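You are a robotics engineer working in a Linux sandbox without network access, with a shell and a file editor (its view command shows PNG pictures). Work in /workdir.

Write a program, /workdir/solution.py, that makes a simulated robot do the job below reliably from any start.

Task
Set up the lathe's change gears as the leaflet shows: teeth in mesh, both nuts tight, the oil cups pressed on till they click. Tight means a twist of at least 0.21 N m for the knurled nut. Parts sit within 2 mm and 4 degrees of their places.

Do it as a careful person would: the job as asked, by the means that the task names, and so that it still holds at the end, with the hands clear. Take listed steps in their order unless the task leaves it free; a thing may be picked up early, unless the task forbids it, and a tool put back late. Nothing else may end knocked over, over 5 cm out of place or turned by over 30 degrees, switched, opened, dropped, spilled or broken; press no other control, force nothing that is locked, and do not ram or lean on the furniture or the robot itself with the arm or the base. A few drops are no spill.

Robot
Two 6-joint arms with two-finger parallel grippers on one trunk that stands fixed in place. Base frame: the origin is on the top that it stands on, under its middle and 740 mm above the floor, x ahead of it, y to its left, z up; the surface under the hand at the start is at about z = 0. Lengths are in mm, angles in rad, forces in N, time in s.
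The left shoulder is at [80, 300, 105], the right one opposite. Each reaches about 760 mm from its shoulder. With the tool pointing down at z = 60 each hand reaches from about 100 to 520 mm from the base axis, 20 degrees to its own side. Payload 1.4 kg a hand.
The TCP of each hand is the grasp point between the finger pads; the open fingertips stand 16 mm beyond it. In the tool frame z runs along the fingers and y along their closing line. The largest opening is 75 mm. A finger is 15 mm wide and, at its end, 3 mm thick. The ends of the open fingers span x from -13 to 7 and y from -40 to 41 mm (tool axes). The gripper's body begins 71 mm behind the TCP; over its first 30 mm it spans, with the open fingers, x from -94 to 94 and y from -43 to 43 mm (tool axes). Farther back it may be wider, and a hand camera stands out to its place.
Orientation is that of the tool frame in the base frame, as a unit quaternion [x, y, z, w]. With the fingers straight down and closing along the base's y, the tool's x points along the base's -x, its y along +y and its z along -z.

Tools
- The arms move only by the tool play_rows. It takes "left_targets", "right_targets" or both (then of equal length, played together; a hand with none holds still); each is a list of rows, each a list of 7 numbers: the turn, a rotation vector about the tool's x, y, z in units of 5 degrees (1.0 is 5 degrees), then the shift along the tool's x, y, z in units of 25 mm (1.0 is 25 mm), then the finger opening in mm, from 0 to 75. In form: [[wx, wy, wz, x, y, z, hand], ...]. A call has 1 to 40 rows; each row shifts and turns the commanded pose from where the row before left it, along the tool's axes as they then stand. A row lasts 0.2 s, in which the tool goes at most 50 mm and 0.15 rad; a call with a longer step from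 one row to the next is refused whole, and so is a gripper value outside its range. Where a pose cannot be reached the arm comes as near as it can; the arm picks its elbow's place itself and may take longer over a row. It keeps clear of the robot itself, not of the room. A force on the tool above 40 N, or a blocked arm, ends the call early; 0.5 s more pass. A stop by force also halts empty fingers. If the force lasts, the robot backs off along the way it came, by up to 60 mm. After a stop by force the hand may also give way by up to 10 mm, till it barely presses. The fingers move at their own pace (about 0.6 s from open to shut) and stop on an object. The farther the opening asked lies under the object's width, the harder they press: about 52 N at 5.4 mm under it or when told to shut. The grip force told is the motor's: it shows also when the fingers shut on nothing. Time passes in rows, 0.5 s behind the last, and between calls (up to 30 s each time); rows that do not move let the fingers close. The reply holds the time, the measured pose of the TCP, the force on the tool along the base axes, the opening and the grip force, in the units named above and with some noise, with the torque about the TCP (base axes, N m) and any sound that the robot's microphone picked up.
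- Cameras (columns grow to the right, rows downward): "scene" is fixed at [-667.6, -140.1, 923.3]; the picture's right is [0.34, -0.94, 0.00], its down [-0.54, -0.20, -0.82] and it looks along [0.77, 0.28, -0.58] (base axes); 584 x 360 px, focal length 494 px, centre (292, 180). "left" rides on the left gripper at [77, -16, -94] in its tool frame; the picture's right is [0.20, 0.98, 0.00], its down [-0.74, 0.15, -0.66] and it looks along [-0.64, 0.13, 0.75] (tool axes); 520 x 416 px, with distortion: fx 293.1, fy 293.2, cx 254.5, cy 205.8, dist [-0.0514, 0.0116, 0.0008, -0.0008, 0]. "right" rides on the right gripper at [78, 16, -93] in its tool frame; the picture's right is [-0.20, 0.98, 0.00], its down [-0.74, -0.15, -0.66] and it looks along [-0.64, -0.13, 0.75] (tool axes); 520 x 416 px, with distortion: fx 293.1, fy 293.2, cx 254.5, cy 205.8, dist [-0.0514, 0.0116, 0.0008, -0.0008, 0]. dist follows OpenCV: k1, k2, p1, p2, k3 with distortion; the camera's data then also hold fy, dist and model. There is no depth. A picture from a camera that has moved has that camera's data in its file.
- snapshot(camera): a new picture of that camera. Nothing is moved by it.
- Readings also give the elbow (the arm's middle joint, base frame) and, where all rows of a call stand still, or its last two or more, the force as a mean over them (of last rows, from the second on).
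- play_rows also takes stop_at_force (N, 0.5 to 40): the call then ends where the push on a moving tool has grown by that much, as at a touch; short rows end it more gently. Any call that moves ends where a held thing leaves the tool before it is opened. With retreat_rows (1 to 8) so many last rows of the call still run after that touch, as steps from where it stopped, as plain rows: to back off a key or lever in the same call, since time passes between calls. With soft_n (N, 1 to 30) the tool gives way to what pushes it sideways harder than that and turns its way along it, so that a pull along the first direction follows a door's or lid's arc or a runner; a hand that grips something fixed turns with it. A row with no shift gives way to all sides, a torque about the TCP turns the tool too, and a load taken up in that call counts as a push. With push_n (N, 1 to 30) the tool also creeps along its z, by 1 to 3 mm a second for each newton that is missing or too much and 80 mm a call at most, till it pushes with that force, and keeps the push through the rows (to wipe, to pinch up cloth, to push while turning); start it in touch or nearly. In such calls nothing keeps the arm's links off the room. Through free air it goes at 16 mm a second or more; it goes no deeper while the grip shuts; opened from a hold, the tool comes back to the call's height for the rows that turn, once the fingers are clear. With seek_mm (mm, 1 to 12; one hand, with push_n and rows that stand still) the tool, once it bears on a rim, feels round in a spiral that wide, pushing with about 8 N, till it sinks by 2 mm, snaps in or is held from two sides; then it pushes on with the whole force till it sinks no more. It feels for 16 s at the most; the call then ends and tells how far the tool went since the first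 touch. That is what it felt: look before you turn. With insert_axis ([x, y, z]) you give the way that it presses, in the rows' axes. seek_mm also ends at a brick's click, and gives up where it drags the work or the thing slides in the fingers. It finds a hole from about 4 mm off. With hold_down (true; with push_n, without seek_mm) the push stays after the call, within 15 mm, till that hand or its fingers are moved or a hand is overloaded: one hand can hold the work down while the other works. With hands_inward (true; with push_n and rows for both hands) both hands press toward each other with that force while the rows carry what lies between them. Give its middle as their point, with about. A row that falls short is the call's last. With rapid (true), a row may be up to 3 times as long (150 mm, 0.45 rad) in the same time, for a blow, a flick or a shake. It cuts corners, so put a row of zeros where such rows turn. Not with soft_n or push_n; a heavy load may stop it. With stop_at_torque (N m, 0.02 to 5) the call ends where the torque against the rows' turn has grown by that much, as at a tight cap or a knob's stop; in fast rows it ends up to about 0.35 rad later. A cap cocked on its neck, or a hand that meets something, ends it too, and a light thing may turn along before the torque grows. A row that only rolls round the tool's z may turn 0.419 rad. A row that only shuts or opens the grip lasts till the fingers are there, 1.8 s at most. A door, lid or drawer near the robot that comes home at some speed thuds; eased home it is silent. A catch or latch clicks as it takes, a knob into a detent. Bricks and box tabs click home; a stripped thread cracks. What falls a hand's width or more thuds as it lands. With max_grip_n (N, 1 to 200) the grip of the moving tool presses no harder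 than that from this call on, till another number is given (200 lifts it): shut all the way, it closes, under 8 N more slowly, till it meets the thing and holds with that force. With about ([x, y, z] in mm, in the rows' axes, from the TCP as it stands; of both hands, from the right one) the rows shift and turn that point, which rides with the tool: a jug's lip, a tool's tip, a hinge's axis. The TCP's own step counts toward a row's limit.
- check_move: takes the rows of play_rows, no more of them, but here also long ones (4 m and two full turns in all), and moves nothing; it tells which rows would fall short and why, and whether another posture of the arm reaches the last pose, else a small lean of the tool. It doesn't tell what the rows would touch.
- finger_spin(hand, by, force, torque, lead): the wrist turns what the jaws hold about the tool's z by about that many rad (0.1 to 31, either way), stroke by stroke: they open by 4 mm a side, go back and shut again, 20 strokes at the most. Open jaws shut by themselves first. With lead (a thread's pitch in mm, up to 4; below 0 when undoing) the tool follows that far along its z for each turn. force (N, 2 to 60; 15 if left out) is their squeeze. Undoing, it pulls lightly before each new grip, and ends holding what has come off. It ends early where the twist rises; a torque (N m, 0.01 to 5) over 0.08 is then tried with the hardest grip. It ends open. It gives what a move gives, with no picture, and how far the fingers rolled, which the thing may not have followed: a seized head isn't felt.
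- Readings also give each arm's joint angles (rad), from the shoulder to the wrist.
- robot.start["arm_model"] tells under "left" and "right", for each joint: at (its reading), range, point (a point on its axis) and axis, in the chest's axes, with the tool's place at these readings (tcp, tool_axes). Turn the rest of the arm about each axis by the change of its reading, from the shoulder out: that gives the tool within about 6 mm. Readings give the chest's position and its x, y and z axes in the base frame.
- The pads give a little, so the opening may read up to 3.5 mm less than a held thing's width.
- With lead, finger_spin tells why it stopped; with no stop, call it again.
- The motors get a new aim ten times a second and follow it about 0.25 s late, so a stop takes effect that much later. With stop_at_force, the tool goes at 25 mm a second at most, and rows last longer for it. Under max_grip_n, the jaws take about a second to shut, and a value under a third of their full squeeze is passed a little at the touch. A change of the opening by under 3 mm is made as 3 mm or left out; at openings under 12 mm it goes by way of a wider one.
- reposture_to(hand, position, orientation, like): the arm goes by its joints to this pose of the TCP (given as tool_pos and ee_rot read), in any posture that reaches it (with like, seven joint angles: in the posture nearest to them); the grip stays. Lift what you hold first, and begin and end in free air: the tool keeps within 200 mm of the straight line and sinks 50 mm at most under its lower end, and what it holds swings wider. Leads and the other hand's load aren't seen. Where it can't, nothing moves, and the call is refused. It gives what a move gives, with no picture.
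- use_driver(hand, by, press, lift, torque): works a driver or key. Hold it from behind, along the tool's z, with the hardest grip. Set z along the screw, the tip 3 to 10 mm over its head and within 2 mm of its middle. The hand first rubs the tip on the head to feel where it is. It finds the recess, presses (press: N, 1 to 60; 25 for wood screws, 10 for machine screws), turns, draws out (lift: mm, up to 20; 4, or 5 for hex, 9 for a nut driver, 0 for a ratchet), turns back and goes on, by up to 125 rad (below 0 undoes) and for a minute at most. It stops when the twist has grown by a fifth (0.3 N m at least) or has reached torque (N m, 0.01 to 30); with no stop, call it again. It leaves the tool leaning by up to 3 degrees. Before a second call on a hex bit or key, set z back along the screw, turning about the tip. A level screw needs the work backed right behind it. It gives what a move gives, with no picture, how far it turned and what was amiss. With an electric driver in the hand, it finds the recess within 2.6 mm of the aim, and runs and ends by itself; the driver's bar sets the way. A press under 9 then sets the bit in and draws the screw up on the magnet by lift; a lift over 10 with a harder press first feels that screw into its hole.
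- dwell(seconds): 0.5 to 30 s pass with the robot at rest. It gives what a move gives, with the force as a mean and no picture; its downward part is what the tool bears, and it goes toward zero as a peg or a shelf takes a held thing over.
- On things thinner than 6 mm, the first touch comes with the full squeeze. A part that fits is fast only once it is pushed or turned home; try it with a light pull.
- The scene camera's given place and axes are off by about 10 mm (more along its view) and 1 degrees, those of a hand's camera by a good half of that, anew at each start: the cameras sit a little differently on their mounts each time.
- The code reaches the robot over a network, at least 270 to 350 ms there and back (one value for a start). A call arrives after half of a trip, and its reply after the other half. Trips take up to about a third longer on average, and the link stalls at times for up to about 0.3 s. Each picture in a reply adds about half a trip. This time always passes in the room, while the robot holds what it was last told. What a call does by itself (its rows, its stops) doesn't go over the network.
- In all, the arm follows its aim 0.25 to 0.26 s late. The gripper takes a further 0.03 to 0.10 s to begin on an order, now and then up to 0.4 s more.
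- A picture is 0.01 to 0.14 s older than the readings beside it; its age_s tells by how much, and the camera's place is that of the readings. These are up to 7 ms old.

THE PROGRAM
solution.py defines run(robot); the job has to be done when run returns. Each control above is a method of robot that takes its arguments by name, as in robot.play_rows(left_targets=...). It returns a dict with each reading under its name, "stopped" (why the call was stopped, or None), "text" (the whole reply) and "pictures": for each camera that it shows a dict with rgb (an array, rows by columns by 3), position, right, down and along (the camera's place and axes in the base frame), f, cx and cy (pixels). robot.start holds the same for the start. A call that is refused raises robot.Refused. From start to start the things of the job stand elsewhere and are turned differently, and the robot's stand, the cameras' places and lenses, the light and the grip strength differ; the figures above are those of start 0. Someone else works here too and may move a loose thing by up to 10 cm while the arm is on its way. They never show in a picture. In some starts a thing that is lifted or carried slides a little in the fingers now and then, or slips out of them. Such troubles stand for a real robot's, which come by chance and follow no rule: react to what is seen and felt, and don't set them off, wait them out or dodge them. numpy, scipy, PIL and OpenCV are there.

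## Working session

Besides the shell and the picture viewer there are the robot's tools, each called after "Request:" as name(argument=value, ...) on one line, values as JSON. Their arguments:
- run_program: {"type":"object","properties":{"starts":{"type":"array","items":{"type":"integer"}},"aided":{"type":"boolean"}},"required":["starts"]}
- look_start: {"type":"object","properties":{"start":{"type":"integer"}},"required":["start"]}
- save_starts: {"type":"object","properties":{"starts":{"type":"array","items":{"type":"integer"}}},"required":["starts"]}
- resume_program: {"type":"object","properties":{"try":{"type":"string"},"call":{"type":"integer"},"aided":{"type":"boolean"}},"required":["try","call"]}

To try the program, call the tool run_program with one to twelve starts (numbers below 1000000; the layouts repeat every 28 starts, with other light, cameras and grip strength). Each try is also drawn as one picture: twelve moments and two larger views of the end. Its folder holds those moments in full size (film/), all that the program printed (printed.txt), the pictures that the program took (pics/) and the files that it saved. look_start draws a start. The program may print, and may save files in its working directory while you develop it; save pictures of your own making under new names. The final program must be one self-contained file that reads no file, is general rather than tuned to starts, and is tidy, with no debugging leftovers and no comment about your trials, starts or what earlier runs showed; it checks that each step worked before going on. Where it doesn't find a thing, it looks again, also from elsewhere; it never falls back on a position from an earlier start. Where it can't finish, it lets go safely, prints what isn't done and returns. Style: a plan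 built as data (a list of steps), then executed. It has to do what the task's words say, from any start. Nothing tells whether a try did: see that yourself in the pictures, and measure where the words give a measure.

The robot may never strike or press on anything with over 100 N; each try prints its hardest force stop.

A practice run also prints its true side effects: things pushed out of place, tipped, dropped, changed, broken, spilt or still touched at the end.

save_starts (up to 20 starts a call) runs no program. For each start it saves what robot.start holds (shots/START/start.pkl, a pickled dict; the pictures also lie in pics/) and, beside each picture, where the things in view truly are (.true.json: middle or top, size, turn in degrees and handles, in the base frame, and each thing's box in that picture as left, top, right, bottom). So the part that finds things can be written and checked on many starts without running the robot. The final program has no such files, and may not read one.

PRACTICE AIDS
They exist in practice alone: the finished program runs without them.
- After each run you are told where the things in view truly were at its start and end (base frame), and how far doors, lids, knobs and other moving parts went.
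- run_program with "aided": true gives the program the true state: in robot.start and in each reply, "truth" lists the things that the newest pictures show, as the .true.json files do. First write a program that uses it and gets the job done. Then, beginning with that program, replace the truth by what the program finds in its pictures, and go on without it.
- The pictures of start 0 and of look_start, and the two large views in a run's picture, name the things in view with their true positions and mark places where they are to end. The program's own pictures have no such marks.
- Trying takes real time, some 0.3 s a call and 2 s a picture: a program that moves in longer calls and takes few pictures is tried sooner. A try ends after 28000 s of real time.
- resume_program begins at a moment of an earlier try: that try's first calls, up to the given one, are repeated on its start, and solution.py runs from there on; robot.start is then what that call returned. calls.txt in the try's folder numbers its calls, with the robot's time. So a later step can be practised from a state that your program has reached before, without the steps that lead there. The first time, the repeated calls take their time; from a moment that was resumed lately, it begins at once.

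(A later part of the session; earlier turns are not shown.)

```bash
cd /workdir; sed -n 30,62p src/03_picture.py; cat src/04_room.py src/05_belief.py src/06_arm.py
```

```text
class Picture:
    """One picture, with the place of its camera and a mask of what is not hidden by the hand."""

    def __init__(self, data, camera):
        self.rgb, self.camera = np.asarray(data["rgb"]), camera
        self.focal = np.array([data["f"], data.get("fy", data["f"])])
        self.centre = np.array([data["cx"], data["cy"]])
        self.dist = np.array(data.get("dist", np.zeros(5)), float)
        self.clear = np.ones(self.rgb.shape[:2], bool)
        self.tints, self.wood, self.stains = tints(self.rgb), np.zeros(3), {}
        root = np.sqrt(self.rgb.astype(np.float32) + 4) * 22
        self.sharp, self.soft = (cv2.GaussianBlur(root, (0, 0), blur) for blur in (0.6, 1.2))

    @property
    def eye(self):
        return self.camera[:3, 3]

    def depth(self, points):
        return (points - self.eye) @ self.camera[:3, 2]

    def project(self, points):
        local = (np.atleast_2d(points) - self.eye) @ self.camera[:3, :3]
        x, y = np.clip(local[:, :2] / np.maximum(local[:, 2:], 1), -2.5, 2.5).T
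        k1, k2, p1, p2 = self.dist[:4]
        square = x * x + y * y
        scale = 1 + k1 * square + k2 * square ** 2
        return np.c_[x * scale + 2 * p1 * x * y + p2 * (square + 2 * x * x),
                     y * scale + 2 * p2 * x * y + p1 * (square + 2 * y * y)] * self.focal + self.centre

    def on_level(self, pixels, z):
        """Where the rays of these pixels meet a level plane; far off if they do not."""
        flat = (np.atleast_2d(pixels) - self.centre) / self.focal


# ---------------------------------------------------------------- room to move

def balls_along(start, end, radius):
    """A row of overlapping balls: x, y, z, radius."""
    count = int(np.linalg.norm(np.subtract(end, start)) / (1.3 * radius)) + 2
    return np.c_[np.linspace(start, end, count), np.full(count, radius)]


# Sections of a finger: z, half thickness, far edge, near edge.
FINGER_SECTIONS = ((14, 1.8, -7, 7), (8, 2.3, -12, 8), (1, 2.7, -18, 9), (-7, 3.2, -24, 9), (-16, 4.5, -31, 9),
                   (-27, 6.5, -39, 9), (-40, 9, -49, 10), (-60, 13, -95, 10))
FINGER_BALLS = np.vstack([balls_along((far + half, half, z), (near - half, half, z), half)
                          for z, half, far, near in FINGER_SECTIONS])
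BODY_BALLS = np.vstack([balls_along((-74, y, -92), (-5, y, -92), 23) for y in (-21, 21)]
                       + [balls_along((-44, 0, -115), (-44, 0, -185), 31)])
CAMERA_BALLS = np.vstack([[(85, 16, -103, 21)], balls_along((0, 0, -125), (72, 14, -118), 13)])


def hand_balls(gap, camera_side):
    """The hand in its own frame. Parts far from the fingertips are less sure, and so made larger."""
    finger = FINGER_BALLS + [0, gap / 2, 0, 0]
    balls = np.vstack([finger, finger * [1, -1, 1, 1], BODY_BALLS, CAMERA_BALLS * [1, camera_side, 1, 1]])
    balls[:, 3] += 0.05 * (14 - balls[:, 2])
    return balls


def placed(frame, balls):
    return np.c_[apply(frame, balls[:, :3]), balls[:, 3]]


@functools.cache
def thing_balls(kind):
    points = outline(kind, UP * 1000, teeth=False)[0][::2] if kind.slab else np.vstack(solids(kind))
    return np.c_[points, np.full(len(points), 2.0)]


def blocks_of(kind, frame):
    """A thing as rounded blocks: the frame of the middle, then three half sides and the corner radius."""
    blocks = [(frame @ pose((x, 0, (top + bottom) / 2)), (0, 0, (top - bottom) / 2, radius))
              for x, radius, bottom, top, _ in kind.rounds if top > bottom]
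    if kind.slab:
        bottom, top, (_, _, corner), (length, width, _) = kind.slab
        blocks.append((frame @ pose(UP * (top + bottom) / 2), (length - corner, width - corner, (top - bottom) / 2, corner)))
    return blocks


def rod(start, end, radius):
    """A round block from one point to another."""
    way = np.subtract(end, start)
    axes = Rotation.align_vectors([way], [UP])[0].as_matrix()
    return pose(np.add(start, end) / 2, axes), (0, 0, np.linalg.norm(way) / 2 + radius / 3, radius)


class Room:
    """Blocks to keep away from."""

    def __init__(self, blocks):
        self.inward = np.array([inverse(frame)[:3] for frame, _ in blocks])
        self.sizes = np.array([size for _, size in blocks], float)

    def clearance(self, balls):
        """The least distance between the balls and the blocks."""
        local = self.inward[:, :, :3] @ balls[:, :3].T + self.inward[:, :, 3:]
        beyond = np.abs(local) - self.sizes[:, :3, None]
        sideways = np.hypot(*np.maximum(beyond[:, :2], 0).swapaxes(0, 1)) - self.sizes[:, 3:]
        return (np.hypot(np.maximum(sideways, 0), np.maximum(beyond[:, 2], 0)) - balls[:, 3]).min()


# ---------------------------------------------------------------- what is believed

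class Belief:
    """One Kalman filter over the errors of both arms and the places of all things."""

    def __init__(self):
        self.mean, self.spread = np.zeros(0), np.zeros((0, 0))

    def add(self, sigmas):
        slot = slice(len(self.mean), len(self.mean) + len(sigmas))
        self.mean, self.spread = np.pad(self.mean, (0, len(sigmas))), np.pad(self.spread, (0, len(sigmas)))
        self.forget(slot, sigmas)
        return slot

    def forget(self, slot, sigmas):
        self.mean[slot] = self.spread[slot] = self.spread[:, slot] = 0
        self.spread[slot, slot] = np.diag(np.square(sigmas))

    def learn(self, slopes, noise, information, pull):
        shared = self.spread @ slopes.T
        gain = shared @ np.linalg.inv(np.eye(len(pull)) + information @ (slopes @ shared + noise))
        self.mean += gain @ pull
        self.spread -= gain @ information @ shared.T
        self.spread = (self.spread + self.spread.T) / 2


class Thing:
    """A thing on the table, in a hand or on the plate."""

    RESTING = (0.003, 0.003, 0.2, 20, 20, 0.3)
    UNSURE = (0.003, 0.003, 0.3, 50, 50, 0.3)

    def __init__(self, belief, kind, frame, sigmas=RESTING):
        self.belief, self.kind, self.anchor = belief, kind, frame
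        self.trust, self.seen_from = 0.0, np.inf
        self.slot = belief.add(sigmas)

    @property
    def frame(self):
        return nudged(self.anchor, self.belief.mean[self.slot])

    def put(self, frame, sigmas=RESTING):
        self.anchor = frame
        self.belief.forget(self.slot, sigmas)


# ---------------------------------------------------------------- one arm

class Failure(Exception):
    """A step did not work."""


class Stopped(Failure):
    """The robot ended a move early."""


class Arm:
    """An arm with its camera: where it truly is, and how to move it there."""

    FRICTION = np.array([0.0035, 0.0035, 0.0035, 0.0105, 0.008, 0.0075])        # rad, without load
    TRAIL = np.array([0, 0, 0, 0.6, 0.6, 0.6])      # rows by which a joint is slower than the first three
    FINEST = np.array([0.001, 0.0015, 0.002, 0.002, 0.002, 0.004])
    PLAY = (0.002, 0.0025, 0.0025, 0.003, 0.003, 0.003)
    STIFFNESS = np.array([85, 85, 85, 42, 13, 15])      # N m / rad

    def __init__(self, robot, side, belief):
        self.robot, self.side, self.belief = robot, side, belief
        self.chain = Chain(robot.start["arm_model"][side], np.array(robot.start["chest position"]))
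        self.offsets, self.play_slot = belief.add([0.015] * 3 + [0.05] * 3), belief.add(self.PLAY)
        self.sag, self.load_sag = belief.add([0.003, 0.005, 0.02, 0.02]), belief.add([0.003, 0.004, 0.01, 0.01])
        self.stand, self.wrist = belief.add([0.015] * 3 + [12] * 3), belief.add([0.04] * 3 + [4] * 3)
        self.held, self.in_hand = None, np.eye(4)
        # Whatever the joints' errors, the readings place the hand about right in the middle of its reach.
        middle = pose(self.chain.base * [1, 1, 0] + (330, 0, 60), hand_axes(0, 0))
        self.q = self.chain.joints(middle)
        belief.learn(self.slopes(middle[:3, 3])[3:], np.zeros((3, 3)), np.eye(3) / 4 ** 2, np.zeros(3))
        self.read(robot.start)
        self.command, self.push, self.opening = self.q.copy(), 0.0, min(self.gap, 75.0)
        self.told_mount = inverse(self.chain.forward(self.q)) @ camera_of(robot.start["pictures"][side])
        self.mount, self.practised, self.resting, self.clicks = self.told_mount, False, False, 0
        self.rest_bearing, self.rest_height = self.bearing(self.tool[:3, 3]), max(self.tool[2, 3], 160)

    def read(self, reply):
        told = pose(reply[self.side + "_tool_pos"], Rotation.from_quat(reply[self.side + "_ee_rot"]).as_matrix())
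        q = self.chain.joints(told)
        self.q = np.array(reply[self.side + "_joint angles"])[Chain.MOVING] if q is None else q
        self.gap, self.reply = reply[self.side + "_finger_gap"], reply

    # ---- where it truly is

    def torques(self, q):
        """What the arm's own weight and its load put on joints two to five (N m)."""
        tool, points, axes = self.chain.links(q)
        middles = np.array([points[1] + points[2], points[2] + points[3], 2 * points[4], points[5] + tool[:3, 3]]) / 2
        levers = np.cross(np.vstack([middles, tool[:3, 3]])[None] - points[1:5, None], UP * -0.0098)
        moments = np.einsum("jmk,jk->jm", levers, axes[1:5])
        carried = np.array([[1, 1, 0.5, 0.8], [0, 1, 0.5, 0.8], [0, 0, 0.5, 0.8], [0, 0, 0, 0.8]])
        return (moments[:, :4] * carried).sum(1), moments[:, 4] * (self.held.kind.mass if self.held else 0)

    def bend(self, q):
        mean, (own, load) = self.belief.mean, self.torques(q)
        return mean[self.offsets] + np.r_[0, mean[self.sag] * own + mean[self.load_sag] * load, 0]

    def footing(self):
        foot = pose(self.chain.base)
        return twisted(foot, self.belief.mean[self.stand]) @ inverse(foot)

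    def tool_at(self, q):
        return self.footing() @ twisted(self.chain.forward(q + self.bend(q)), self.belief.mean[self.wrist])

    @property
    def tool(self):
        return self.tool_at(self.q + self.belief.mean[self.play_slot])

    def joints_for(self, tool):
        """The readings at which the fingers truly stand at this pose; None if out of reach."""
        flange = inverse(self.footing()) @ tool @ inverse(twisted(np.eye(4), self.belief.mean[self.wrist]))
        bent = self.chain.joints(flange)
        return None if bent is None else bent - self.bend(bent - self.belief.mean[self.offsets])

    def slopes(self, origin):
        """How the hand's pose, taken about a point, changes with each number of the belief."""
        def screws(axes, points):
            return np.vstack([axes.T, np.cross(axes, origin - points).T])

        def body(frame):
            return np.hstack([screws(frame[:3, :3].T, frame[:3, 3]), np.vstack([np.zeros((3, 3)), frame[:3, :3]])])
        _, points, axes = self.chain.links(self.q + self.bend(self.q))
        joints, (own, load) = screws(axes, points), self.torques(self.q)
        slopes = np.zeros((6, len(self.belief.mean)))
        slopes[:, self.offsets] = slopes[:, self.play_slot] = joints
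        slopes[:, self.sag], slopes[:, self.load_sag] = joints[:, 1:5] * own, joints[:, 1:5] * load
        slopes[:, self.stand], slopes[:, self.wrist] = body(pose(self.chain.base)), body(self.tool)
        return slopes

    def balls(self, q, gap, loaded=True):
        """The hand, what it holds and the forearm, at these readings."""
        tool, points, axes = self.chain.links(q + self.bend(q))
        footing = self.footing()
        tool, points = footing @ twisted(tool, self.belief.mean[self.wrist]), apply(footing, points)
        parts = [placed(tool, hand_balls(gap, np.sign(self.mount[1, 3]))), balls_along(points[2], points[3], 45),
                 np.r_[points[4], 50][None]]
        if self.held and loaded:
            parts.append(placed(tool @ self.in_hand, thing_balls(self.held.kind)))
        return np.vstack(parts)

    def blocks(self):
        """The whole arm as it stands, as something to keep away from."""
        tool, points, _ = self.chain.links(self.q)
        rods = [(points[1], points[2], 45), (points[2], points[3], 45), (points[4], apply(tool, (-44, 0, -60)), 60),
                apply(tool, [(-20, 0, -70), (0, 0, 5)]).tolist() + [45], apply(tool, [(0, 0, -120), (85, 0, -105)]).tolist() + [40]]
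        return [rod(*each) for each in rods]

    def bearing(self, point):
        """The direction in which a point lies from the arm's base."""
        return np.arctan2(point[1] - self.chain.base[1], point[0] - self.chain.base[0])

    def distance(self, point):
        return np.linalg.norm(point[:2] - self.chain.base[:2])

    # ---- its camera

    def find_mount(self, data):
        """Learns from the fingers in a picture how the camera sits; tells whether they showed well."""
        mount, quality = find_mount(Picture(data, self.told_mount), self.gap)
        if quality > 0.5:
            self.mount = mount
        return quality > 0.5

    def snapshot(self):
        data = self.robot.snapshot(camera=self.side)["pictures"][self.side]
        q = self.chain.joints(camera_of(data) @ inverse(self.told_mount))
        self.q = self.q if q is None else q
        return data

    def develop(self, data):
        picture = Picture(data, self.tool @ self.mount)
        mask_hand(picture, self.tool, self.gap)
        return picture

    # ---- moving

    def row(self, twist):
        return [float(value) for value in np.r_[twist[:3] / np.radians(5), twist[3:] / 25, self.opening]]

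    def play(self, path, then_open=None, **options):
        """Commands a row for each set of joint angles, more where one is too far, and then an opening."""
        self.resting = False
        path = [self.command] + [q for start, end in zip([self.command, *path], path)
                                 for q in self.steps(start, end, 48, 0.147)]
        rows = [self.row(twist_between(self.chain.forward(a), self.chain.forward(b))) for a, b in zip(path, path[1:])]
        if then_open is not None:
            self.opening = float(np.clip(then_open, 0, 75))
            rows, path = rows + [self.row(np.zeros(6))], path + path[-1:]
        for first in range(0, len(rows), 40):
            try:
                self.read(self.robot.play_rows(**{self.side + "_targets": rows[first:first + 40]}, **options))
            except self.robot.Refused as refusal:
                raise Failure(f"a move was refused: {refusal}") from refusal
            self.belief.forget(self.play_slot, self.PLAY)
            self.command = np.array(path[:first + 41][-1])
            self.clicks += len(re.findall("heard.*(snap|click)", self.reply["text"]))
            if self.reply["stopped"]:
                self.command, self.push = self.q.copy(), 0.0
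                raise Stopped(self.reply["stopped"])

    def give(self, q, force):
        """How far the soft joints must be sent beyond q to press with a force (N, base axes)."""
        tool, points, axes = self.chain.links(q)
        return np.cross(axes, tool[:3, 3] - points) @ force / 1000 / self.STIFFNESS

    def bearing_down(self, q, push):
        """The same for carrying the load and pushing down."""
        return self.give(q, UP * ((9.8 * self.held.kind.mass if self.held else 0.0) - push))

    def dead_band(self, q):
        """By how much friction keeps each joint behind its command."""
        return self.FRICTION + 0.0022 * np.r_[0, np.abs(sum(self.torques(q))[:2]), 0, 0, 0]

    def steps(self, start, end, pace, swing):
        """Rows' worth of joint angles from one set to another, each at most pace mm and swing rad."""
        tools = [self.chain.forward(q) for q in np.linspace(start, end, 5)]
        twists = np.array([twist_between(a, b) for a, b in zip(tools, tools[1:])]) * 4
        count = int(np.linalg.norm(twists.reshape(-1, 2, 3) / [[swing], [pace]], axis=2).max()) + 1
        return list(np.linspace(start, end, count + 1)[1:])

    def go(self, stations, pace=30.0, push=0.0, free=True, **options):
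        """Moves through sets of joint angles, leading each joint by its friction; free tells that nothing is touched."""
        lead, aims, exact = np.zeros(6), [], pace < 25
        for start, end in zip([self.q, *stations], stations):
            lead = np.where(np.abs(end - start) > self.FINEST, np.sign(end - start), lead)
            path = self.steps(start, end, pace, min(0.14, pace / 120))
            beyond = lead * self.dead_band(end) + self.bearing_down(end, push)
            aims += [q + beyond + self.TRAIL * (path[0] - start) * exact for q in path]
        self.push = push
        self.play(aims + [stations[-1] + beyond], **options)
        if free:
            self.track_command(stations[-1] - self.q, lead, exact)

    def track_command(self, shortfall, lead, exact):
        """What friction does not explain of a shortfall shows that the command is not where it was thought to be."""
        doubt = (np.where(lead, 0.35, 1.3) * self.dead_band(self.q) + 0.003) * (1 if exact else 2.5)
        self.command -= shortfall - np.clip(shortfall, -doubt, doubt) * (1 - 0.3 * np.abs(lead) * exact)

    def within_reach(self, tool, margin=0.03):
        """The readings for a pose, or None if it is too near the arm's limits."""
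        q = self.joints_for(tool)
        return q if self.chain.margin(q) >= margin else None

    def reach(self, tool):
        q = self.within_reach(tool, 0.0)
        if q is None:
            raise Failure(f"the {self.side} hand cannot reach {np.round(tool[:3, 3])}")
        return q

    def line(self, end, start=None):
        """Joint angles along a straight line of the hand."""
        start = self.tool if start is None else start
        twist = nudge_between(start, end)
        count = int(max(np.linalg.norm(twist[3:]) / 25, np.linalg.norm(twist[:3]) / 0.2)) + 1
        return [self.reach(nudged(start, twist * (k + 1) / count)) for k in range(count)]

    def settle(self, tool, within, height_within):
        """Nudges the hand until it stands at a pose, urging on the joints that stick."""
        urge = np.zeros(6)
        for attempt in range(5):
            miss = nudge_between(self.tool_at(self.q), tool) * [30, 30, 15, 1, 1, within / height_within]
            if np.linalg.norm(miss) < within * (1 + 0.15 * attempt):
                break
            before, goal = self.q, self.reach(tool)
            self.go([goal + urge], pace=6.0)
            stuck = (np.abs(self.q - before) < 0.3 * np.abs(goal - before)) & (np.abs(goal - self.q) > self.FINEST)
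            urge = stuck * (urge + (0.1 * self.dead_band(goal) + 0.001) * np.sign(goal - before))

    def holds(self, kind):
        """Whether the fingers are shut on something as wide as this kind."""
        return self.opening == 0 and -4 < self.gap - kind.grip[0] < 2.5

    def release(self, opening):
        """Stops pushing and opens the fingers."""
        self.push = 0.0
        self.play([self.q], then_open=opening)
```

```bash
cd /workdir; cat src/07_bench.py src/08_route.py
```

```text
# ---------------------------------------------------------------- the bench and what is seen on it

@dataclass
class Sighting:
    merit: float
    kind: Kind
    frame: np.ndarray


def gap_between(first, second):
    """The level distance between the middles of two things or sightings."""
    return np.linalg.norm((apply(first.frame, first.kind.middle) - apply(second.frame, second.kind.middle))[:2])


class Bench:
    """The arms and the things, kept up to date from pictures."""

    FIT_NOISE = spread_of(0.002, 0.002, 0.15, 0.25)
    SIGHT = 450.0       # how far from a hand's camera parts are sought
    TRUSTED = 0.3

    def __init__(self, robot, wanted):
        self.robot, self.belief, self.wanted = robot, Belief(), list(wanted)
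        self.arms = [Arm(robot, side, self.belief) for side in ("left", "right")]
        self.main = self.plate = self.rack = self.last_known = None
        self.loose, self.fitted, self.fixtures = [], [], [(MAST, np.eye(4))]
        self.woods = {"scene": [], "left": [], "right": []}

    @property
    def helper(self):
        return self.arms[self.main is self.arms[0]]

    def standing(self, but=None):
        """Kind and frame of the things that stay where they are."""
        plate = [] if self.plate in (None, but) else [(PLATE, self.plate.frame)]
        return plate + [(kind, self.plate.frame @ place) for kind, place in self.fitted] + self.fixtures

    def carried(self, but=None):
        return [(arm.held.kind, arm.tool @ arm.in_hand) for arm in self.arms if arm.held not in (None, but)]

    def shapes(self, but=None):
        """Kind and frame of every known thing that is not in a hand."""
        loose = [(thing.kind, thing.frame) for thing in self.loose if thing is not but and thing.trust > self.TRUSTED]
        ribs = [(RIB, upright(*thing.frame[:2, 3], 0, yaw_of(self.rack))) for thing in self.loose
                if thing.kind is WASHER and self.on_rack(thing.frame[:3, 3])]
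        return self.standing(but) + loose + ribs

    def candidates(self, kind):
        things = [thing for thing in self.loose if thing.kind is kind and thing.trust > self.TRUSTED]
        return sorted(things, key=lambda thing: -thing.trust)

    def on_rack(self, point):
        return (np.abs(apply(inverse(self.rack), point)[:2]) < (165, 38)).all()

    def level_for(self, kind, point):
        """The height of what a part lies on at this place."""
        if (np.abs(apply(inverse(self.plate.frame), point)[:2]) < (108, 52)).all():
            return PLATE.slab[1]
        return RACK_TOP if kind in (BAR, WASHER) and self.on_rack(point) else 0.0

    # ---- pictures

    def look(self, arm):
        """A picture from a hand's camera, or from the scene camera if there is no arm."""
        if arm:
            picture = arm.develop(arm.snapshot())
        else:
            data = self.robot.snapshot(camera="scene")["pictures"]["scene"]
            picture = Picture(data, camera_of(data))
        for other in self.arms:
            points = other.chain.links(other.q)[1]
            foot = points[0] * [1, 1, 0]
            picture.cover_balls(balls_along(foot, points[1], 58))
            picture.cover([foot + grid((-45, 45), (-112, 112), 4)], grow=2)
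            if other is not arm:
                picture.cover_balls(np.vstack([other.balls(other.q, other.gap), balls_along(points[1], points[2], 45)]))
        woods, tint = self.woods[arm.side if arm else "scene"], picture.wood_tint()
        woods += [] if tint is None else [tint]
        picture.wood = np.median(woods, axis=0) if woods else WOOD
        return picture

    @staticmethod
    def in_front(picture, kind, frame, shapes):
        """Those of the shapes that may hide some of a thing."""
        def off_sight(other, place):
            way = frame[:3, 3] - picture.eye
            share = np.clip((place[:3, 3] - picture.eye) @ way / (way @ way), 0, 1)
            return np.linalg.norm(place[:3, 3] - picture.eye - share * way) - other.radius - other.height
        return [shape for shape in shapes if off_sight(*shape) < kind.radius]

    def share_in_view(self, picture, kind, frame, shapes):
        middle = apply(frame, kind.middle)
        points = 0.7 * apply(frame, np.vstack(solids(kind))) + 0.3 * middle
        shown = picture.shows(points)
        for other, place in self.in_front(picture, kind, frame, shapes):
            shown &= ~hides(other, place, points, picture.eye, 0.5)
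        return shown.mean()

    # ---- finding parts

    def guesses(self, picture, kind):
        """Scores and frames of what has a kind's colour and silhouette."""
        if kind is BAR:
            frame, score = vote_bar([picture], upright(*picture.eye[:2]), self.SIGHT)
            return [(score, self.rested(picture, kind, shifted(frame, UP * RACK_TOP)))]
        return [match(picture, kind, self.rested(picture, kind, frame), kind.radius / 2 + 6)
                for frame in blots(picture, kind, self.SIGHT)]

    def rested(self, picture, kind, frame):
        """The frame slid along the line of sight until the thing lies on something."""
        middle = apply(frame, kind.middle)
        for level in (PLATE.slab[1], RACK_TOP, 0.0):
            place = picture.on_level(picture.project(middle), level + kind.middle[2])[0]
            if self.level_for(kind, place) == level:
                break
        return shifted(frame, place - middle)

    def sightings(self, picture):
        """The wanted parts that a picture shows; of two in one place, the likelier."""
        found, kept, solid = [], [], self.standing() + self.carried()
        for kind in set(self.wanted):
            for score, frame in self.guesses(picture, kind):
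                if score > 0.3 and self.share_in_view(picture, kind, frame, solid) > 0.6:
                    fit = fit_thing(picture, kind, frame, spread_of(0.01, 0.05, 4, 1), (4, 3, 2, 2),
                                    self.in_front(picture, kind, frame, solid))
                    found.append(Sighting(score * fit.quality * min(fit.count / 25, 1), kind, frame))
        for sighting in sorted(found, key=lambda each: -each.merit):
            if sighting.merit > 0.22 and all(gap_between(sighting, other) > sighting.kind.girth + other.kind.girth - 4
                                             for other in kept):
                kept.append(sighting)
        return kept

    def review(self, picture):
        """Brings the loose parts up to date with a picture; returns those that it shows."""
        unseen, seen = list(self.loose), []
        for sighting in self.sightings(picture):
            distance = np.linalg.norm(sighting.frame[:3, 3] - picture.eye)
            near = [thing for thing in unseen if thing.kind is sighting.kind
                    and gap_between(thing, sighting) < 10 + 0.04 * max(distance, thing.seen_from)]
            thing = min(near, key=lambda each: gap_between(each, sighting), default=None)
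            if thing:
                unseen.remove(thing)
            elif sighting.merit < 0.45 and any(other.trust > 0.6 and gap_between(other, sighting) < other.kind.radius + 5
                                               for other in unseen):
                continue
            else:
                thing = Thing(self.belief, sighting.kind, sighting.frame)
            if distance < max(1.2 * thing.seen_from, 220):
                thing.put(sighting.frame)
                thing.seen_from = distance
            thing.trust = min(thing.trust + sighting.merit * min(1, 350 / distance), 1.5)
            seen.append(thing)
        for thing in unseen:
            distance = np.linalg.norm(thing.frame[:3, 3] - picture.eye)
            if any(gap_between(thing, other) < thing.kind.girth + other.kind.girth - 8 for other in seen):
                thing.trust -= 200 / distance
            elif distance < 420 and self.share_in_view(picture, thing.kind, thing.frame,
                                                       self.shapes(thing) + self.carried()) > 0.9:
                thing.trust -= (200 / distance) ** 2
        self.loose = seen + [thing for thing in unseen if thing.trust > 0]
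        return seen

    # ---- measuring

    def expectation(self, arm, thing):
        """How a thing's place in the camera's view depends on the belief, and how unsure it is."""
        slopes = -arm.slopes(thing.frame[:3, 3])
        slopes[:, thing.slot] = np.eye(6)
        return slopes, slopes @ self.belief.spread @ slopes.T + self.FIT_NOISE

    def learn(self, arm, picture, thing, fit):
        sight = thing.frame[:3, 3] - picture.eye
        along = np.r_[0, 0, 0, sight * np.linalg.norm(sight) * 0.15 / (picture.focal[0] * thing.kind.radius)]
        self.belief.learn(self.expectation(arm, thing)[0], self.FIT_NOISE + np.outer(along, along), fit.information,
                          fit.information @ nudge_between(thing.frame, fit.frame) + fit.pull)
        picture.camera = arm.tool @ arm.mount

    def fit(self, arm, picture, thing, starts, reaches):
        others = self.in_front(picture, thing.kind, starts[0], self.shapes(thing) + self.carried())
        return fit_best(picture, thing.kind, starts, self.expectation(arm, thing)[1], reaches, others)

    def measure_part(self, arm, picture, thing):
        """Learns exactly where a part is that a review has just shown; tells whether its edges agreed."""
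        starts = [thing.frame @ pose((slide, 0, 0)) for slide in ((0, 4, -4, 8, -8) if thing.kind.slab else (0,))]
        fit = self.fit(arm, picture, thing, starts, (8, 5, 3, 2, 2))
        if fit.quality > 0.45 and thing.kind.teeth:
            thing.put(thing.frame @ upright(0, 0, 0, yaw_of(inverse(thing.frame) @ fit.frame)))
        if fit.quality > 0.45:
            self.learn(arm, picture, thing, fit)
        return fit.quality > 0.45

    def measure_plate(self, arm, picture):
        """Learns from the plate where it is expected; tells whether it was there."""
        frame = self.plate.frame
        around = [shifted(frame, direction(way) * 7) for way in np.arange(4) * np.pi / 2]
        for starts, reaches in (([frame], (5, 3, 2, 2)), ([frame, *around], (16, 12, 8, 5, 3, 2, 2))):
            fit = self.fit(arm, picture, self.plate, starts, reaches)
            if fit.count < 20:
                break
            if fit.quality > 0.52 + 9 / fit.count:
                self.learn(arm, picture, self.plate, fit)
                return True
        return False

    def recognise_plate(self, arm, picture):
        """Seeks the plate near where it is expected, either way round; tells whether it was found."""
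        rough, score = vote_plate([picture], self.plate.frame, 120)
        ways = (0, np.pi) if self.main is None else (np.pi * (abs(wrap(yaw_of(rough) - yaw_of(self.plate.frame))) > 1.6),)
        starts = [rough @ upright(0, 0, 0, way) @ pose((slide, 0, 0)) for way in ways for slide in (0, -6, 6)]
        fit = self.fit(arm, picture, self.plate, starts, (16, 12, 8, 5, 3, 2, 2))
        if score < 0.2 or fit.quality < 0.55 or fit.count < 80:
            return False
        if self.main in (None, arm):
            self.plate.put(upright(*fit.frame[:2, 3], 0, yaw_of(fit.frame)), Thing.UNSURE)
        self.learn(arm, picture, self.plate, fit)
        return True

    def measure_held(self, arm, picture):
        """Learns how a part sits in the fingers. Returns how far it has slid in them; None if it does not show well."""
        def shows(points):
            local = apply(inverse(tool), points)
            return picture.shows(points) | before_fingers(local, arm.mount[:3, 3], arm.gap) & picture.frames(points)
        tool, kind = arm.tool, arm.held.kind
        frame, pads = tool @ arm.in_hand, tool[:3, 1]
        lever = adjoint(shifted(tool @ pose((0, 0, 10)), -frame[:3, 3]))
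        spread = lever @ np.diag(np.square([0.008, 0.012, 0.008, 2 if kind.slab else 0.8, 0.4, 0.6])) @ lever.T
        fit = fit_best(picture, kind, [frame], spread, (6, 4, 3, 2, 2), shows=shows)
        if fit.quality < 0.85:
            across = unit(np.cross(pads, apply(frame, kind.middle) - picture.eye))
            starts = [shifted(frame, across * aside + np.cross(across, pads) * deeper)
                      for aside in np.arange(-12, 13, 3) for deeper in (0, -5, 5)]
            other = fit_best(picture, kind, starts, spread, (6, 4, 3, 2, 2), shows=shows)
            moved = abs((other.frame - fit.frame)[:3, 3] @ across) > 2
            fit = other if other.quality > fit.quality + (0.08 if moved else 0.2) else fit
        if fit.quality < 0.45:
            return None
        arm.in_hand = inverse(tool) @ fit.frame
        return np.linalg.norm((fit.frame - frame)[:3, 3])

    def height_on_stud(self, picture, kind, axis, lowest, highest):
        """How high a picture shows a part on a stud's axis; None if it does not show it there."""
        others, fits = self.standing() + self.carried(), []
        for height in np.arange(lowest, highest, 2.5):
            frame = axis @ upright(0, 0, height)
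            points = 0.8 * apply(frame, np.vstack(solids(kind))) + 0.2 * apply(frame, kind.middle)
            if picture.sample(kind.colour, points).sum() > 0.3 * picture.shows(points).sum():
                fits.append(fit_thing(picture, kind, frame, spread_of(0.01, 0.01, 0.3, 2), (4, 3, 2, 2), others))
        best = max(fits, key=lambda fit: fit.quality * fit.count / (fit.count + 10), default=None)
        return (inverse(axis) @ best.frame)[2, 3] if best and best.quality > 0.5 else None


# ---------------------------------------------------------------- ways through the room

class Router:
    """Finds clear ways for one arm among the things as they now stand."""

    LEVEL = 118.0       # nothing but the leaflet and the robot stands as high
    # Ways to get up there within the arm's reach: lean outward (rad) and shift outward (mm).
    EXITS = ((0, 0), (0.15, 0), (0, -50), (0.3, 0), (0, 50), (0.15, -110), (0.5, 0), (0.15, 90), (0.3, -200), (0.4, 130))

    def __init__(self, bench, arm, but=None, alone=False):
        self.arm = arm
        blocks = [block for shape in bench.shapes(but) for block in blocks_of(*shape)]
        for other in bench.arms:
            blocks += [] if other is arm else stand_blocks(other) + ([] if alone else other.blocks())
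        self.room, self.body = Room(blocks), Room(stand_blocks(arm) + TRUNK)
        self.doubt = 0 if arm.practised else 12

    def clearance(self, q, gap, loaded=True):
        """How far the arm keeps from the things, the table and the robot's own keep-out zone."""
        balls = self.arm.balls(q, gap, loaded)
        wide = placed(self.arm.chain.forward(q), hand_balls(75, np.sign(self.arm.mount[1, 3])))
        large = balls[balls[:, 3] > 5]
        return min(self.room.clearance(balls), (large[:, 2] - large[:, 3]).min() + 6, self.body.clearance(wide) + 5)

    def clear(self, stations, gap, margin):
        return all(self.clearance(q, gap) >= margin for q in stations)

    def lowest(self, q, gap):
        balls = self.arm.balls(q, gap)
        return (balls[:, 2] - balls[:, 3]).min()

    def exits(self, q, gap):
        """Up to three clear ways from q to the travelling level, the plainest first."""
        arm, tool, found = self.arm, self.arm.tool_at(q), []
        rise = self.LEVEL + self.doubt - self.lowest(q, gap)
        if rise < 3:
            return [[q]]
        margin = min(5, self.clearance(q, gap) - 1)
        outward, knee = direction(arm.bearing(tool[:3, 3])), shifted(tool, UP * min(rise / 2, 15))
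        for lean, shift in self.EXITS:
            top = nudged(tool, np.r_[np.cross(outward, UP) * lean, outward * shift + UP * (rise + 30 * lean)])
            if arm.within_reach(top) is not None:
                with contextlib.suppress(Failure):
                    way = [q] + (arm.line(knee, tool) if arm.within_reach(knee) is not None else [])
                    way += arm.line(top, arm.tool_at(way[-1]))
                    if self.clear(way[1:], gap, margin):
                        found.append(way)
            if len(found) == 3:
                break
        return found

    def crossing(self, stations, gap):
        """Whether the joints may sweep from station to station at the travelling level."""
        margin = min(10 + self.doubt, self.clearance(stations[0], gap) - 1, self.clearance(stations[-1], gap) - 1)
        for start, end in zip(stations, stations[1:]):
            count = int(np.abs((end - start) * [500, 400, 300, 200, 200, 120]).max() / 20) + 1
            for q in np.linspace(start, end, count + 1)[1:]:
                if self.clearance(q, gap) < margin or self.lowest(q, gap) < self.LEVEL - 10:
                    return False
        return True

    def detours(self, start, end):
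        """Stations between two others: none, or with the hand drawn in and up."""
        yield []
        for radius, z, tilt in ((210, 200, 0.35), (155, 190, 0.2), (150, 175, 0.05)):
            for shares in ((0.5,), (0, 1)):
                bearings = [self.arm.chain.signs[0] * (start[0] + (end[0] - start[0]) * share) for share in shares]
                stations = [self.arm.within_reach(lookout(self.arm, bearing, radius, z, tilt)) for bearing in bearings]
                yield stations if all(q is not None for q in stations) else []

    def route(self, goal, gap):
        """Stations from where the arm is to the goal; None if there is no clear way."""
        arm, end = self.arm, self.arm.tool_at(goal)
        if np.linalg.norm((end - arm.tool)[:2, 3]) < 50 and np.abs(goal - arm.q).max() < 0.7:
            with contextlib.suppress(Failure):
                way = arm.line(end)
                if self.clear(way, gap, min(5, self.clearance(arm.q, gap) - 1, self.clearance(goal, gap) - 1)):
                    return way
        ways = list(itertools.product(self.exits(arm.q, gap), self.exits(goal, gap)))
        for choices in zip(*(self.detours(out[-1], back[-1]) for out, back in ways)):
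            for (out, back), vias in zip(ways, choices):
                if self.crossing([out[-1], *vias, back[-1]], gap):
                    return out[1:] + vias + back[::-1]
        return None

    def travel(self, tools, margin=4.0):
        """Goes to the first of these poses that has a clear way to it; tells whether one had."""
        gap = max(self.arm.gap, self.arm.opening)
        for tool in tools:
            goal = self.arm.within_reach(tool)
            if goal is not None and self.clearance(goal, gap) >= margin + self.doubt:
                way = self.route(goal, gap)
                if way:
                    self.arm.go(way)
                    return True
        return False


def stand_blocks(arm):
    foot = arm.chain.base * [1, 1, 0]
    return [(pose(foot + UP * 75), (0, 0, 75, 63)), (pose(foot + UP * 4), (38, 105, 4, 0))]


TRUNK = [(pose(UP * 75), (0, 0, 75, 42))]


def views(arm, point, distance, turns=(0, 0.4, -0.4, 0.8, -0.8, 1.3, -1.3), tilts=(0.22, 0.05, 0.45, 0.7, 0.95, -0.25)):
    """Poses from which the hand's camera sees a point in front of its fingers."""
    for turned, tilt in sorted(itertools.product(turns, tilts),
                               key=lambda pair: turns.index(pair[0]) + tilts.index(pair[1])):
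        axes = hand_axes(arm.bearing(point) + turned, tilt)
        yield pose(point - axes[:, 2] * distance, axes)


def lookout(arm, bearing, radius, z, tilt):
    return pose(arm.chain.base * [1, 1, 0] + direction(bearing) * radius + UP * z, hand_axes(bearing, tilt))
```

```bash
cd /workdir; cat src/09_survey.py src/10_fetch.py
```

```text
# ---------------------------------------------------------------- getting to know the bench

def inward(arm):
    """The sense of turning that takes an arm toward the other."""
    return -np.sign(arm.chain.base[1])


def rest(bench, arm, bearing=None):
    """Draws the hand up and in over its own base."""
    bearing = arm.rest_bearing if bearing is None else bearing
    poses = [lookout(arm, bearing, radius, arm.rest_height, tilt) for radius in (150, 200) for tilt in (0.1, 0.4, 0.8)]
    arm.resting = Router(bench, arm).travel(poses, margin=-10)


def find_plate(bench):
    """Finds the plate from afar, and makes the arm that is nearer to it the main one. Returns its pictures."""
    for turned in (0, 0.6, 1.2, 1.8):
        for arm in bench.arms:
            arm.opening = 0.0
            rest(bench, arm, arm.rest_bearing + inward(arm) * turned)
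        frame, score = vote_plate([bench.look(arm) for arm in [None, *bench.arms]], pose((300, 0, 0)), 450)
        if score > 0.4:
            bench.plate = Thing(bench.belief, PLATE, frame, Thing.UNSURE)
            arm = min(bench.arms, key=lambda each: each.distance(frame[:3, 3]))
            pictures = practise(bench, arm)
            if arm.practised:
                bench.main = arm
                return pictures
            bench.plate = None
    raise Failure("the gear plate was not found")


def practise(bench, arm):
    """Looks at the plate from several sides to learn the arm's errors; returns the pictures that showed it."""
    arm.opening, pictures, cameras = 0.0, [], []
    for turned, distance in ((0, 165), (0.7, 145), (-0.7, 145), (0, 130), (0.35, 200), (-0.35, 240), (0, 300), (0.5, 300)):
        poses = views(arm, apply(bench.plate.frame, PLATE.middle), distance, turns=(turned, turned / 2))
        if len(pictures) < 4 and Router(bench, arm).travel(poses):
            picture = bench.look(arm)
            if pictures and bench.measure_plate(arm, picture) or bench.recognise_plate(arm, picture):
                pictures.append(picture)
                cameras.append(inverse(bench.plate.frame) @ picture.camera)
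    for picture, camera in zip(pictures, cameras):
        picture.camera = bench.plate.frame @ camera
    arm.practised = len(pictures) >= 2
    return pictures


def find_rack_and_leaflet(bench, pictures):
    """Places the rack by the bar that lies on it, and the leaflet that stands behind it."""
    middle = bench.plate.frame[:3, 3]
    bar, score = vote_bar(pictures, upright(*middle[:2]), 300)
    if score < 0.4:
        return False
    if apply(inverse(bar), middle)[1] > 0:
        bar = bar @ upright(0, 0, 0, np.pi)
    leaflet = vote_leaflet(pictures, bar @ pose((0, 100, 0)))[0]
    bench.rack = bar @ pose((52, 0, 0))
    bench.fixtures += [(LEAFLET, leaflet @ LEAFLET_LEAN), (RACK, bench.rack)]
    return True


def take_turn(bench, arm):
    """Gets the other arm out of the way and this one ready; tells whether it is."""
    for other in bench.arms:
        if other is not arm and not other.resting:
            rest(bench, other)
    if not arm.practised:
        practise(bench, arm)
    return arm.practised


def look_round(bench, arm):
    """Takes a picture and learns from all that it shows; returns it, and the loose parts in it."""
    picture = bench.look(arm)
    bench.measure_plate(arm, picture)
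    return picture, bench.review(picture)


def sweep(arm, radius, tilt, bearings):
    """For each bearing, poses that look outward over the table."""
    for bearing in bearings:
        yield arm, [lookout(arm, bearing * inward(arm), radius + farther, z, tilt + lean)
                    for z in (155, 180) for farther in (0, 40, -60, -110) for lean in (0, 0.15, 0.3)]


def near_sweep(arm):
    return sweep(arm, 130, 0.02, (-0.7, -0.1, 0.5, 1.1, 1.7, 2.2))


def survey(bench):
    """Finds the plate, the rack and the leaflet, and the parts that lie near."""
    for arm in bench.arms:
        if not any(arm.find_mount(data) for data in itertools.chain([bench.robot.start["pictures"][arm.side]],
                                                                    (arm.snapshot() for _ in range(2)))):
            print(f"The {arm.side} fingers do not show well in their camera.")
    pictures = find_plate(bench)
    for arm, poses in near_sweep(bench.main):
        if Router(bench, arm).travel(poses):
            pictures.append(bench.look(arm))
            bench.measure_plate(arm, pictures[-1])
    if not find_rack_and_leaflet(bench, pictures):
        raise Failure("the tie bar was not found on its rack")
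    for picture in pictures:
        bench.review(picture)


def search(bench, kind):
    """Looks from one place after another until a part of this kind is known."""
    main, helper = bench.main, bench.helper
    hints = [(main, views(main, bench.last_known, 150, turns=(turned, turned / 2))) for turned in (0, 0.9, -0.9)]
    far = (1.9, 1.4, 0.9, 0.4, -0.1, -0.6)
    for arm, poses in itertools.chain(hints * (bench.last_known is not None), sweep(main, 300, 0.25, far), near_sweep(main),
                                      near_sweep(helper), sweep(helper, 300, 0.25, far[:4])):
        if bench.candidates(kind):
            break
        if take_turn(bench, arm):
            arm.opening = 0.0
            if Router(bench, arm).travel(poses):
                look_round(bench, arm)
    bench.last_known = None
    if not bench.candidates(kind):
        raise Failure(f"no {kind.name} was found")


# ---------------------------------------------------------------- picking up and setting down

TURNS = (0, 0.3, -0.3, 0.6, -0.6, 0.9, -0.9, 1.2, -1.2, 1.5, -1.5, 1.8, -1.8)
TILTS = (0.22, 0.35, 0.1, 0.47, -0.05, -0.2, 0.6, -0.35, 0.7, 0.8, -0.5, 0.87, 0.94, 1.0)


@dataclass
class Grasp:
    """One way to take hold of a part: the heading and tilt of the fingers, and how far they open beyond it."""
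    arm: Arm
    kind: Kind
    heading: float
    tilt: float
    spare: float = 24.0

    @property
    def opening(self):
        return self.kind.grip[0] + self.spare

    def tool(self, frame, above=0.0):
        """The hand's pose round a part that stands at this frame."""
        heading = self.heading
        if self.kind.slab:
            heading += wrap(yaw_of(frame) - heading, np.pi)
        axes = hand_axes(heading, self.tilt)
        position = frame[:3, 3] - axes @ [4.5 * self.tilt, 0, 12] * [1, 1, 0]
        return pose(position + UP * (self.kind.grip[1] + 16 * np.cos(self.tilt) + 7 * abs(np.sin(self.tilt)) + above), axes)

    def hover(self, frame):
        return self.tool(frame, self.kind.height - self.kind.grip[1] + 6) @ pose((0, 0, -20))

    def clearance(self, router, frame):
        """The least room that the hand has on its way down and while it shuts."""
        low, high = (self.arm.within_reach(tool, 0.05) for tool in (self.tool(frame), self.hover(frame)))
        if low is None or high is None:
            return -np.inf
        return min(router.clearance(q, gap) for q, gap in
                   ((low, self.opening), (low, self.kind.grip[0]), ((low + high) / 2, self.opening), (high, self.opening)))


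def grasps(bench, arm, thing, suits):
    """An arm's clear ways to take a part, each with its cost: roomy ones first, and those that suit."""
    kind, frame, ranked = thing.kind, thing.frame, []
    router, bearing = Router(bench, arm, but=thing, alone=True), arm.bearing(frame[:3, 3])
    headings = yaw_of(frame) + np.array([0, np.pi]) if kind.slab else bearing + np.array(TURNS)
    for tilt in TILTS:
        rooms = [(grasp, grasp.clearance(router, frame)) for grasp in
                 (Grasp(arm, kind, heading, tilt, spare) for heading in headings for spare in (24, 14))]
        costs = [(3 * abs(tilt - TILTS[0]) + 0.5 * abs(wrap(grasp.heading - bearing)) + (24 - grasp.spare) / 12
                  + 0.6 * max(8 - room, 0), grasp) for grasp, room in rooms if room > 1]
        if costs:
            unsuited = arm is bench.main and not suits(inverse(costs[0][1].tool(frame)) @ frame)
            ranked += [(cost + 4 * unsuited, grasp) for cost, grasp in sorted(costs, key=lambda pair: pair[0])[:4]]
        if ranked and min(cost for cost, _ in ranked) < 0.5:
            break
    return sorted(ranked, key=lambda pair: pair[0])


def choices(bench, kind, suits):
    """Parts of a kind, each with a grasp: the main arm's good ones, then those that take more trouble."""
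    costly = []
    for thing in bench.candidates(kind):
        ranked = grasps(bench, bench.main, thing, suits)
        good = [(thing, grasp) for cost, grasp in ranked[:6] if cost < 6]
        yield from good
        costly += [(cost, thing, grasp) for cost, grasp in ranked[len(good):]]
    for thing in bench.candidates(kind):
        costly += [(cost + 5, thing, grasp) for cost, grasp in grasps(bench, bench.helper, thing, suits)]
    yield from (choice[1:] for choice in sorted(costly, key=lambda choice: choice[0])[:30])


def approach(bench, kind, suits):
    """Takes a hand to just above a part and measures it from there; returns the part and the grasp."""
    for _ in range(8):
        search(bench, kind)
        for thing, grasp in choices(bench, kind, suits):
            arm, expected = grasp.arm, thing.frame
            if take_turn(bench, arm):
                arm.opening = grasp.opening
                if Router(bench, arm).travel([grasp.hover(expected)], margin=0):
                    break
        else:
            raise Failure(f"there is no clear way to the {kind.name}")
        picture, seen = look_round(bench, arm)
        if thing not in seen or not bench.measure_part(arm, picture, thing):
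            thing.trust, bench.last_known = min(thing.trust, bench.TRUSTED), expected[:3, 3]
        elif (np.linalg.norm((thing.frame - expected)[:3, 3]) < 12
              and grasp.clearance(Router(bench, arm, but=thing), thing.frame) > 1):
            return thing, grasp
    raise Failure(f"no {kind.name} could be seen well from close by")


def lift(arm, height):
    """Raises the hand by a height, or as far as it reaches."""
    for share in (1, 0.6, 0.3):
        top = shifted(arm.tool, UP * height * share)
        if arm.within_reach(top) is not None:
            return arm.go(arm.line(top), pace=15)


def take_hold(arm, thing, grasp):
    """Goes down round a part and shuts the fingers on it."""
    tool = grasp.tool(thing.frame)
    above = shifted(tool, UP * (thing.kind.height - thing.kind.grip[1] + 4))
    arm.go(arm.line(above) + arm.line(shifted(tool, UP * 2), above), pace=8)
    arm.settle(tool, 1.2, 2.0)
    if arm.tool[2, 3] - tool[2, 3] > 2.5:
        arm.go([arm.reach(tool)], pace=3, push=1.5, free=False)
    if arm.tool[2, 3] - tool[2, 3] > 3.5:
        raise Failure(f"the fingers did not get down round the {thing.kind.name}")
    arm.play([], then_open=0, max_grip_n=200)
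    if not arm.holds(thing.kind):
        raise Failure(f"the fingers missed the {thing.kind.name}")
    arm.held, arm.in_hand = thing, inverse(arm.tool) @ thing.frame
    arm.in_hand[1, 3] -= apply(arm.in_hand, UP * (thing.kind.grip[1] + 5))[1]
    if thing.kind.slab:
        arm.in_hand = inverse(tool) @ thing.frame @ pose((0, 0, tool[2, 3] - arm.tool[2, 3]))


def let_go(arm, kind, spare=14):
    """Opens the fingers and draws them up off whatever lies between them."""
    arm.held = None
    arm.release(max(kind.grip[0], arm.gap * (arm.opening == 0)) + spare)
    lift(arm, kind.height - kind.grip[1] + 25)


def check_hold(arm):
    if not arm.holds(arm.held.kind):
        raise Failure(f"the {arm.held.kind.name} slipped out of the fingers")


def turned_to(arm, frame, heading):
    """The hand's pose that puts the held part at a frame, turned about its axis so that the hand has this heading."""
    return frame @ upright(0, 0, 0, heading - heading_of(frame @ inverse(arm.in_hand))) @ inverse(arm.in_hand)


def free_places(bench, kind):
    """Bare places before the leaflet, those that lie best for the main arm first."""
    middle, main = bench.plate.frame[:3, 3] * [1, 1, 0], bench.main
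    room, steps = Room([block for shape in bench.shapes() for block in blocks_of(*shape)]), np.arange(-400, 401, 25)
    places = [place for place in grid(steps, steps, 0) + middle
              if place[0] > 20 and apply(inverse(bench.rack), place)[1] < 30 and np.linalg.norm(place - middle) < 400
              and 200 < main.distance(place) < 490 and room.clearance(np.r_[place + UP * 10, kind.radius][None]) > 35]
    return sorted(places, key=lambda place: abs(main.distance(place) - 320) + 0.3 * np.linalg.norm(place - middle))


def set_down(bench, arm):
    """Stands the held part on a free place of the table."""
    thing, router = arm.held, Router(bench, arm)
    for place, turned in itertools.product(free_places(bench, thing.kind), TURNS):
        heading, frame = arm.bearing(place) + turned, pose(place)
        low = arm.within_reach(turned_to(arm, frame, heading), 0.05)
        again = Grasp(bench.main, thing.kind, bench.main.bearing(place), TILTS[0])
        if (low is not None and router.clearance(low, thing.kind.grip[0] + 14, loaded=False) > 2
                and again.clearance(Router(bench, bench.main, alone=True), frame) > 6
                and router.travel([turned_to(arm, shifted(frame, UP * 20), heading)], margin=0)):
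            break
    else:
        raise Failure(f"there is no place to set the {thing.kind.name} down")
    check_hold(arm)
    bench.measure_held(arm, look_round(bench, arm)[0])
    arm.settle(turned_to(arm, shifted(frame, UP * 6), heading), 2.0, 4.0)
    arm.go(arm.line(turned_to(arm, shifted(frame, -UP * 2), heading)), pace=3, push=1.5, free=False)
    stood = arm.tool @ arm.in_hand
    thing.put(upright(*stood[:2, 3], 0, yaw_of(stood)))
    bench.loose.append(thing)
    let_go(arm, thing.kind)


def fetch(bench, kind, suits):
    """Takes a part into the main hand, in a grip that suits; by way of the table if no such grip reaches it."""
    for _ in range(4):
        thing, grasp = approach(bench, kind, suits)
        arm, bench.last_known = grasp.arm, thing.frame[:3, 3]
        take_hold(arm, thing, grasp)
        bench.loose.remove(thing)
        lift(arm, 25)
        check_hold(arm)
        if arm is bench.main and suits(arm.in_hand):
            return
        set_down(bench, arm)
    raise Failure(f"the {kind.name} could not be taken in a suitable grip")
```

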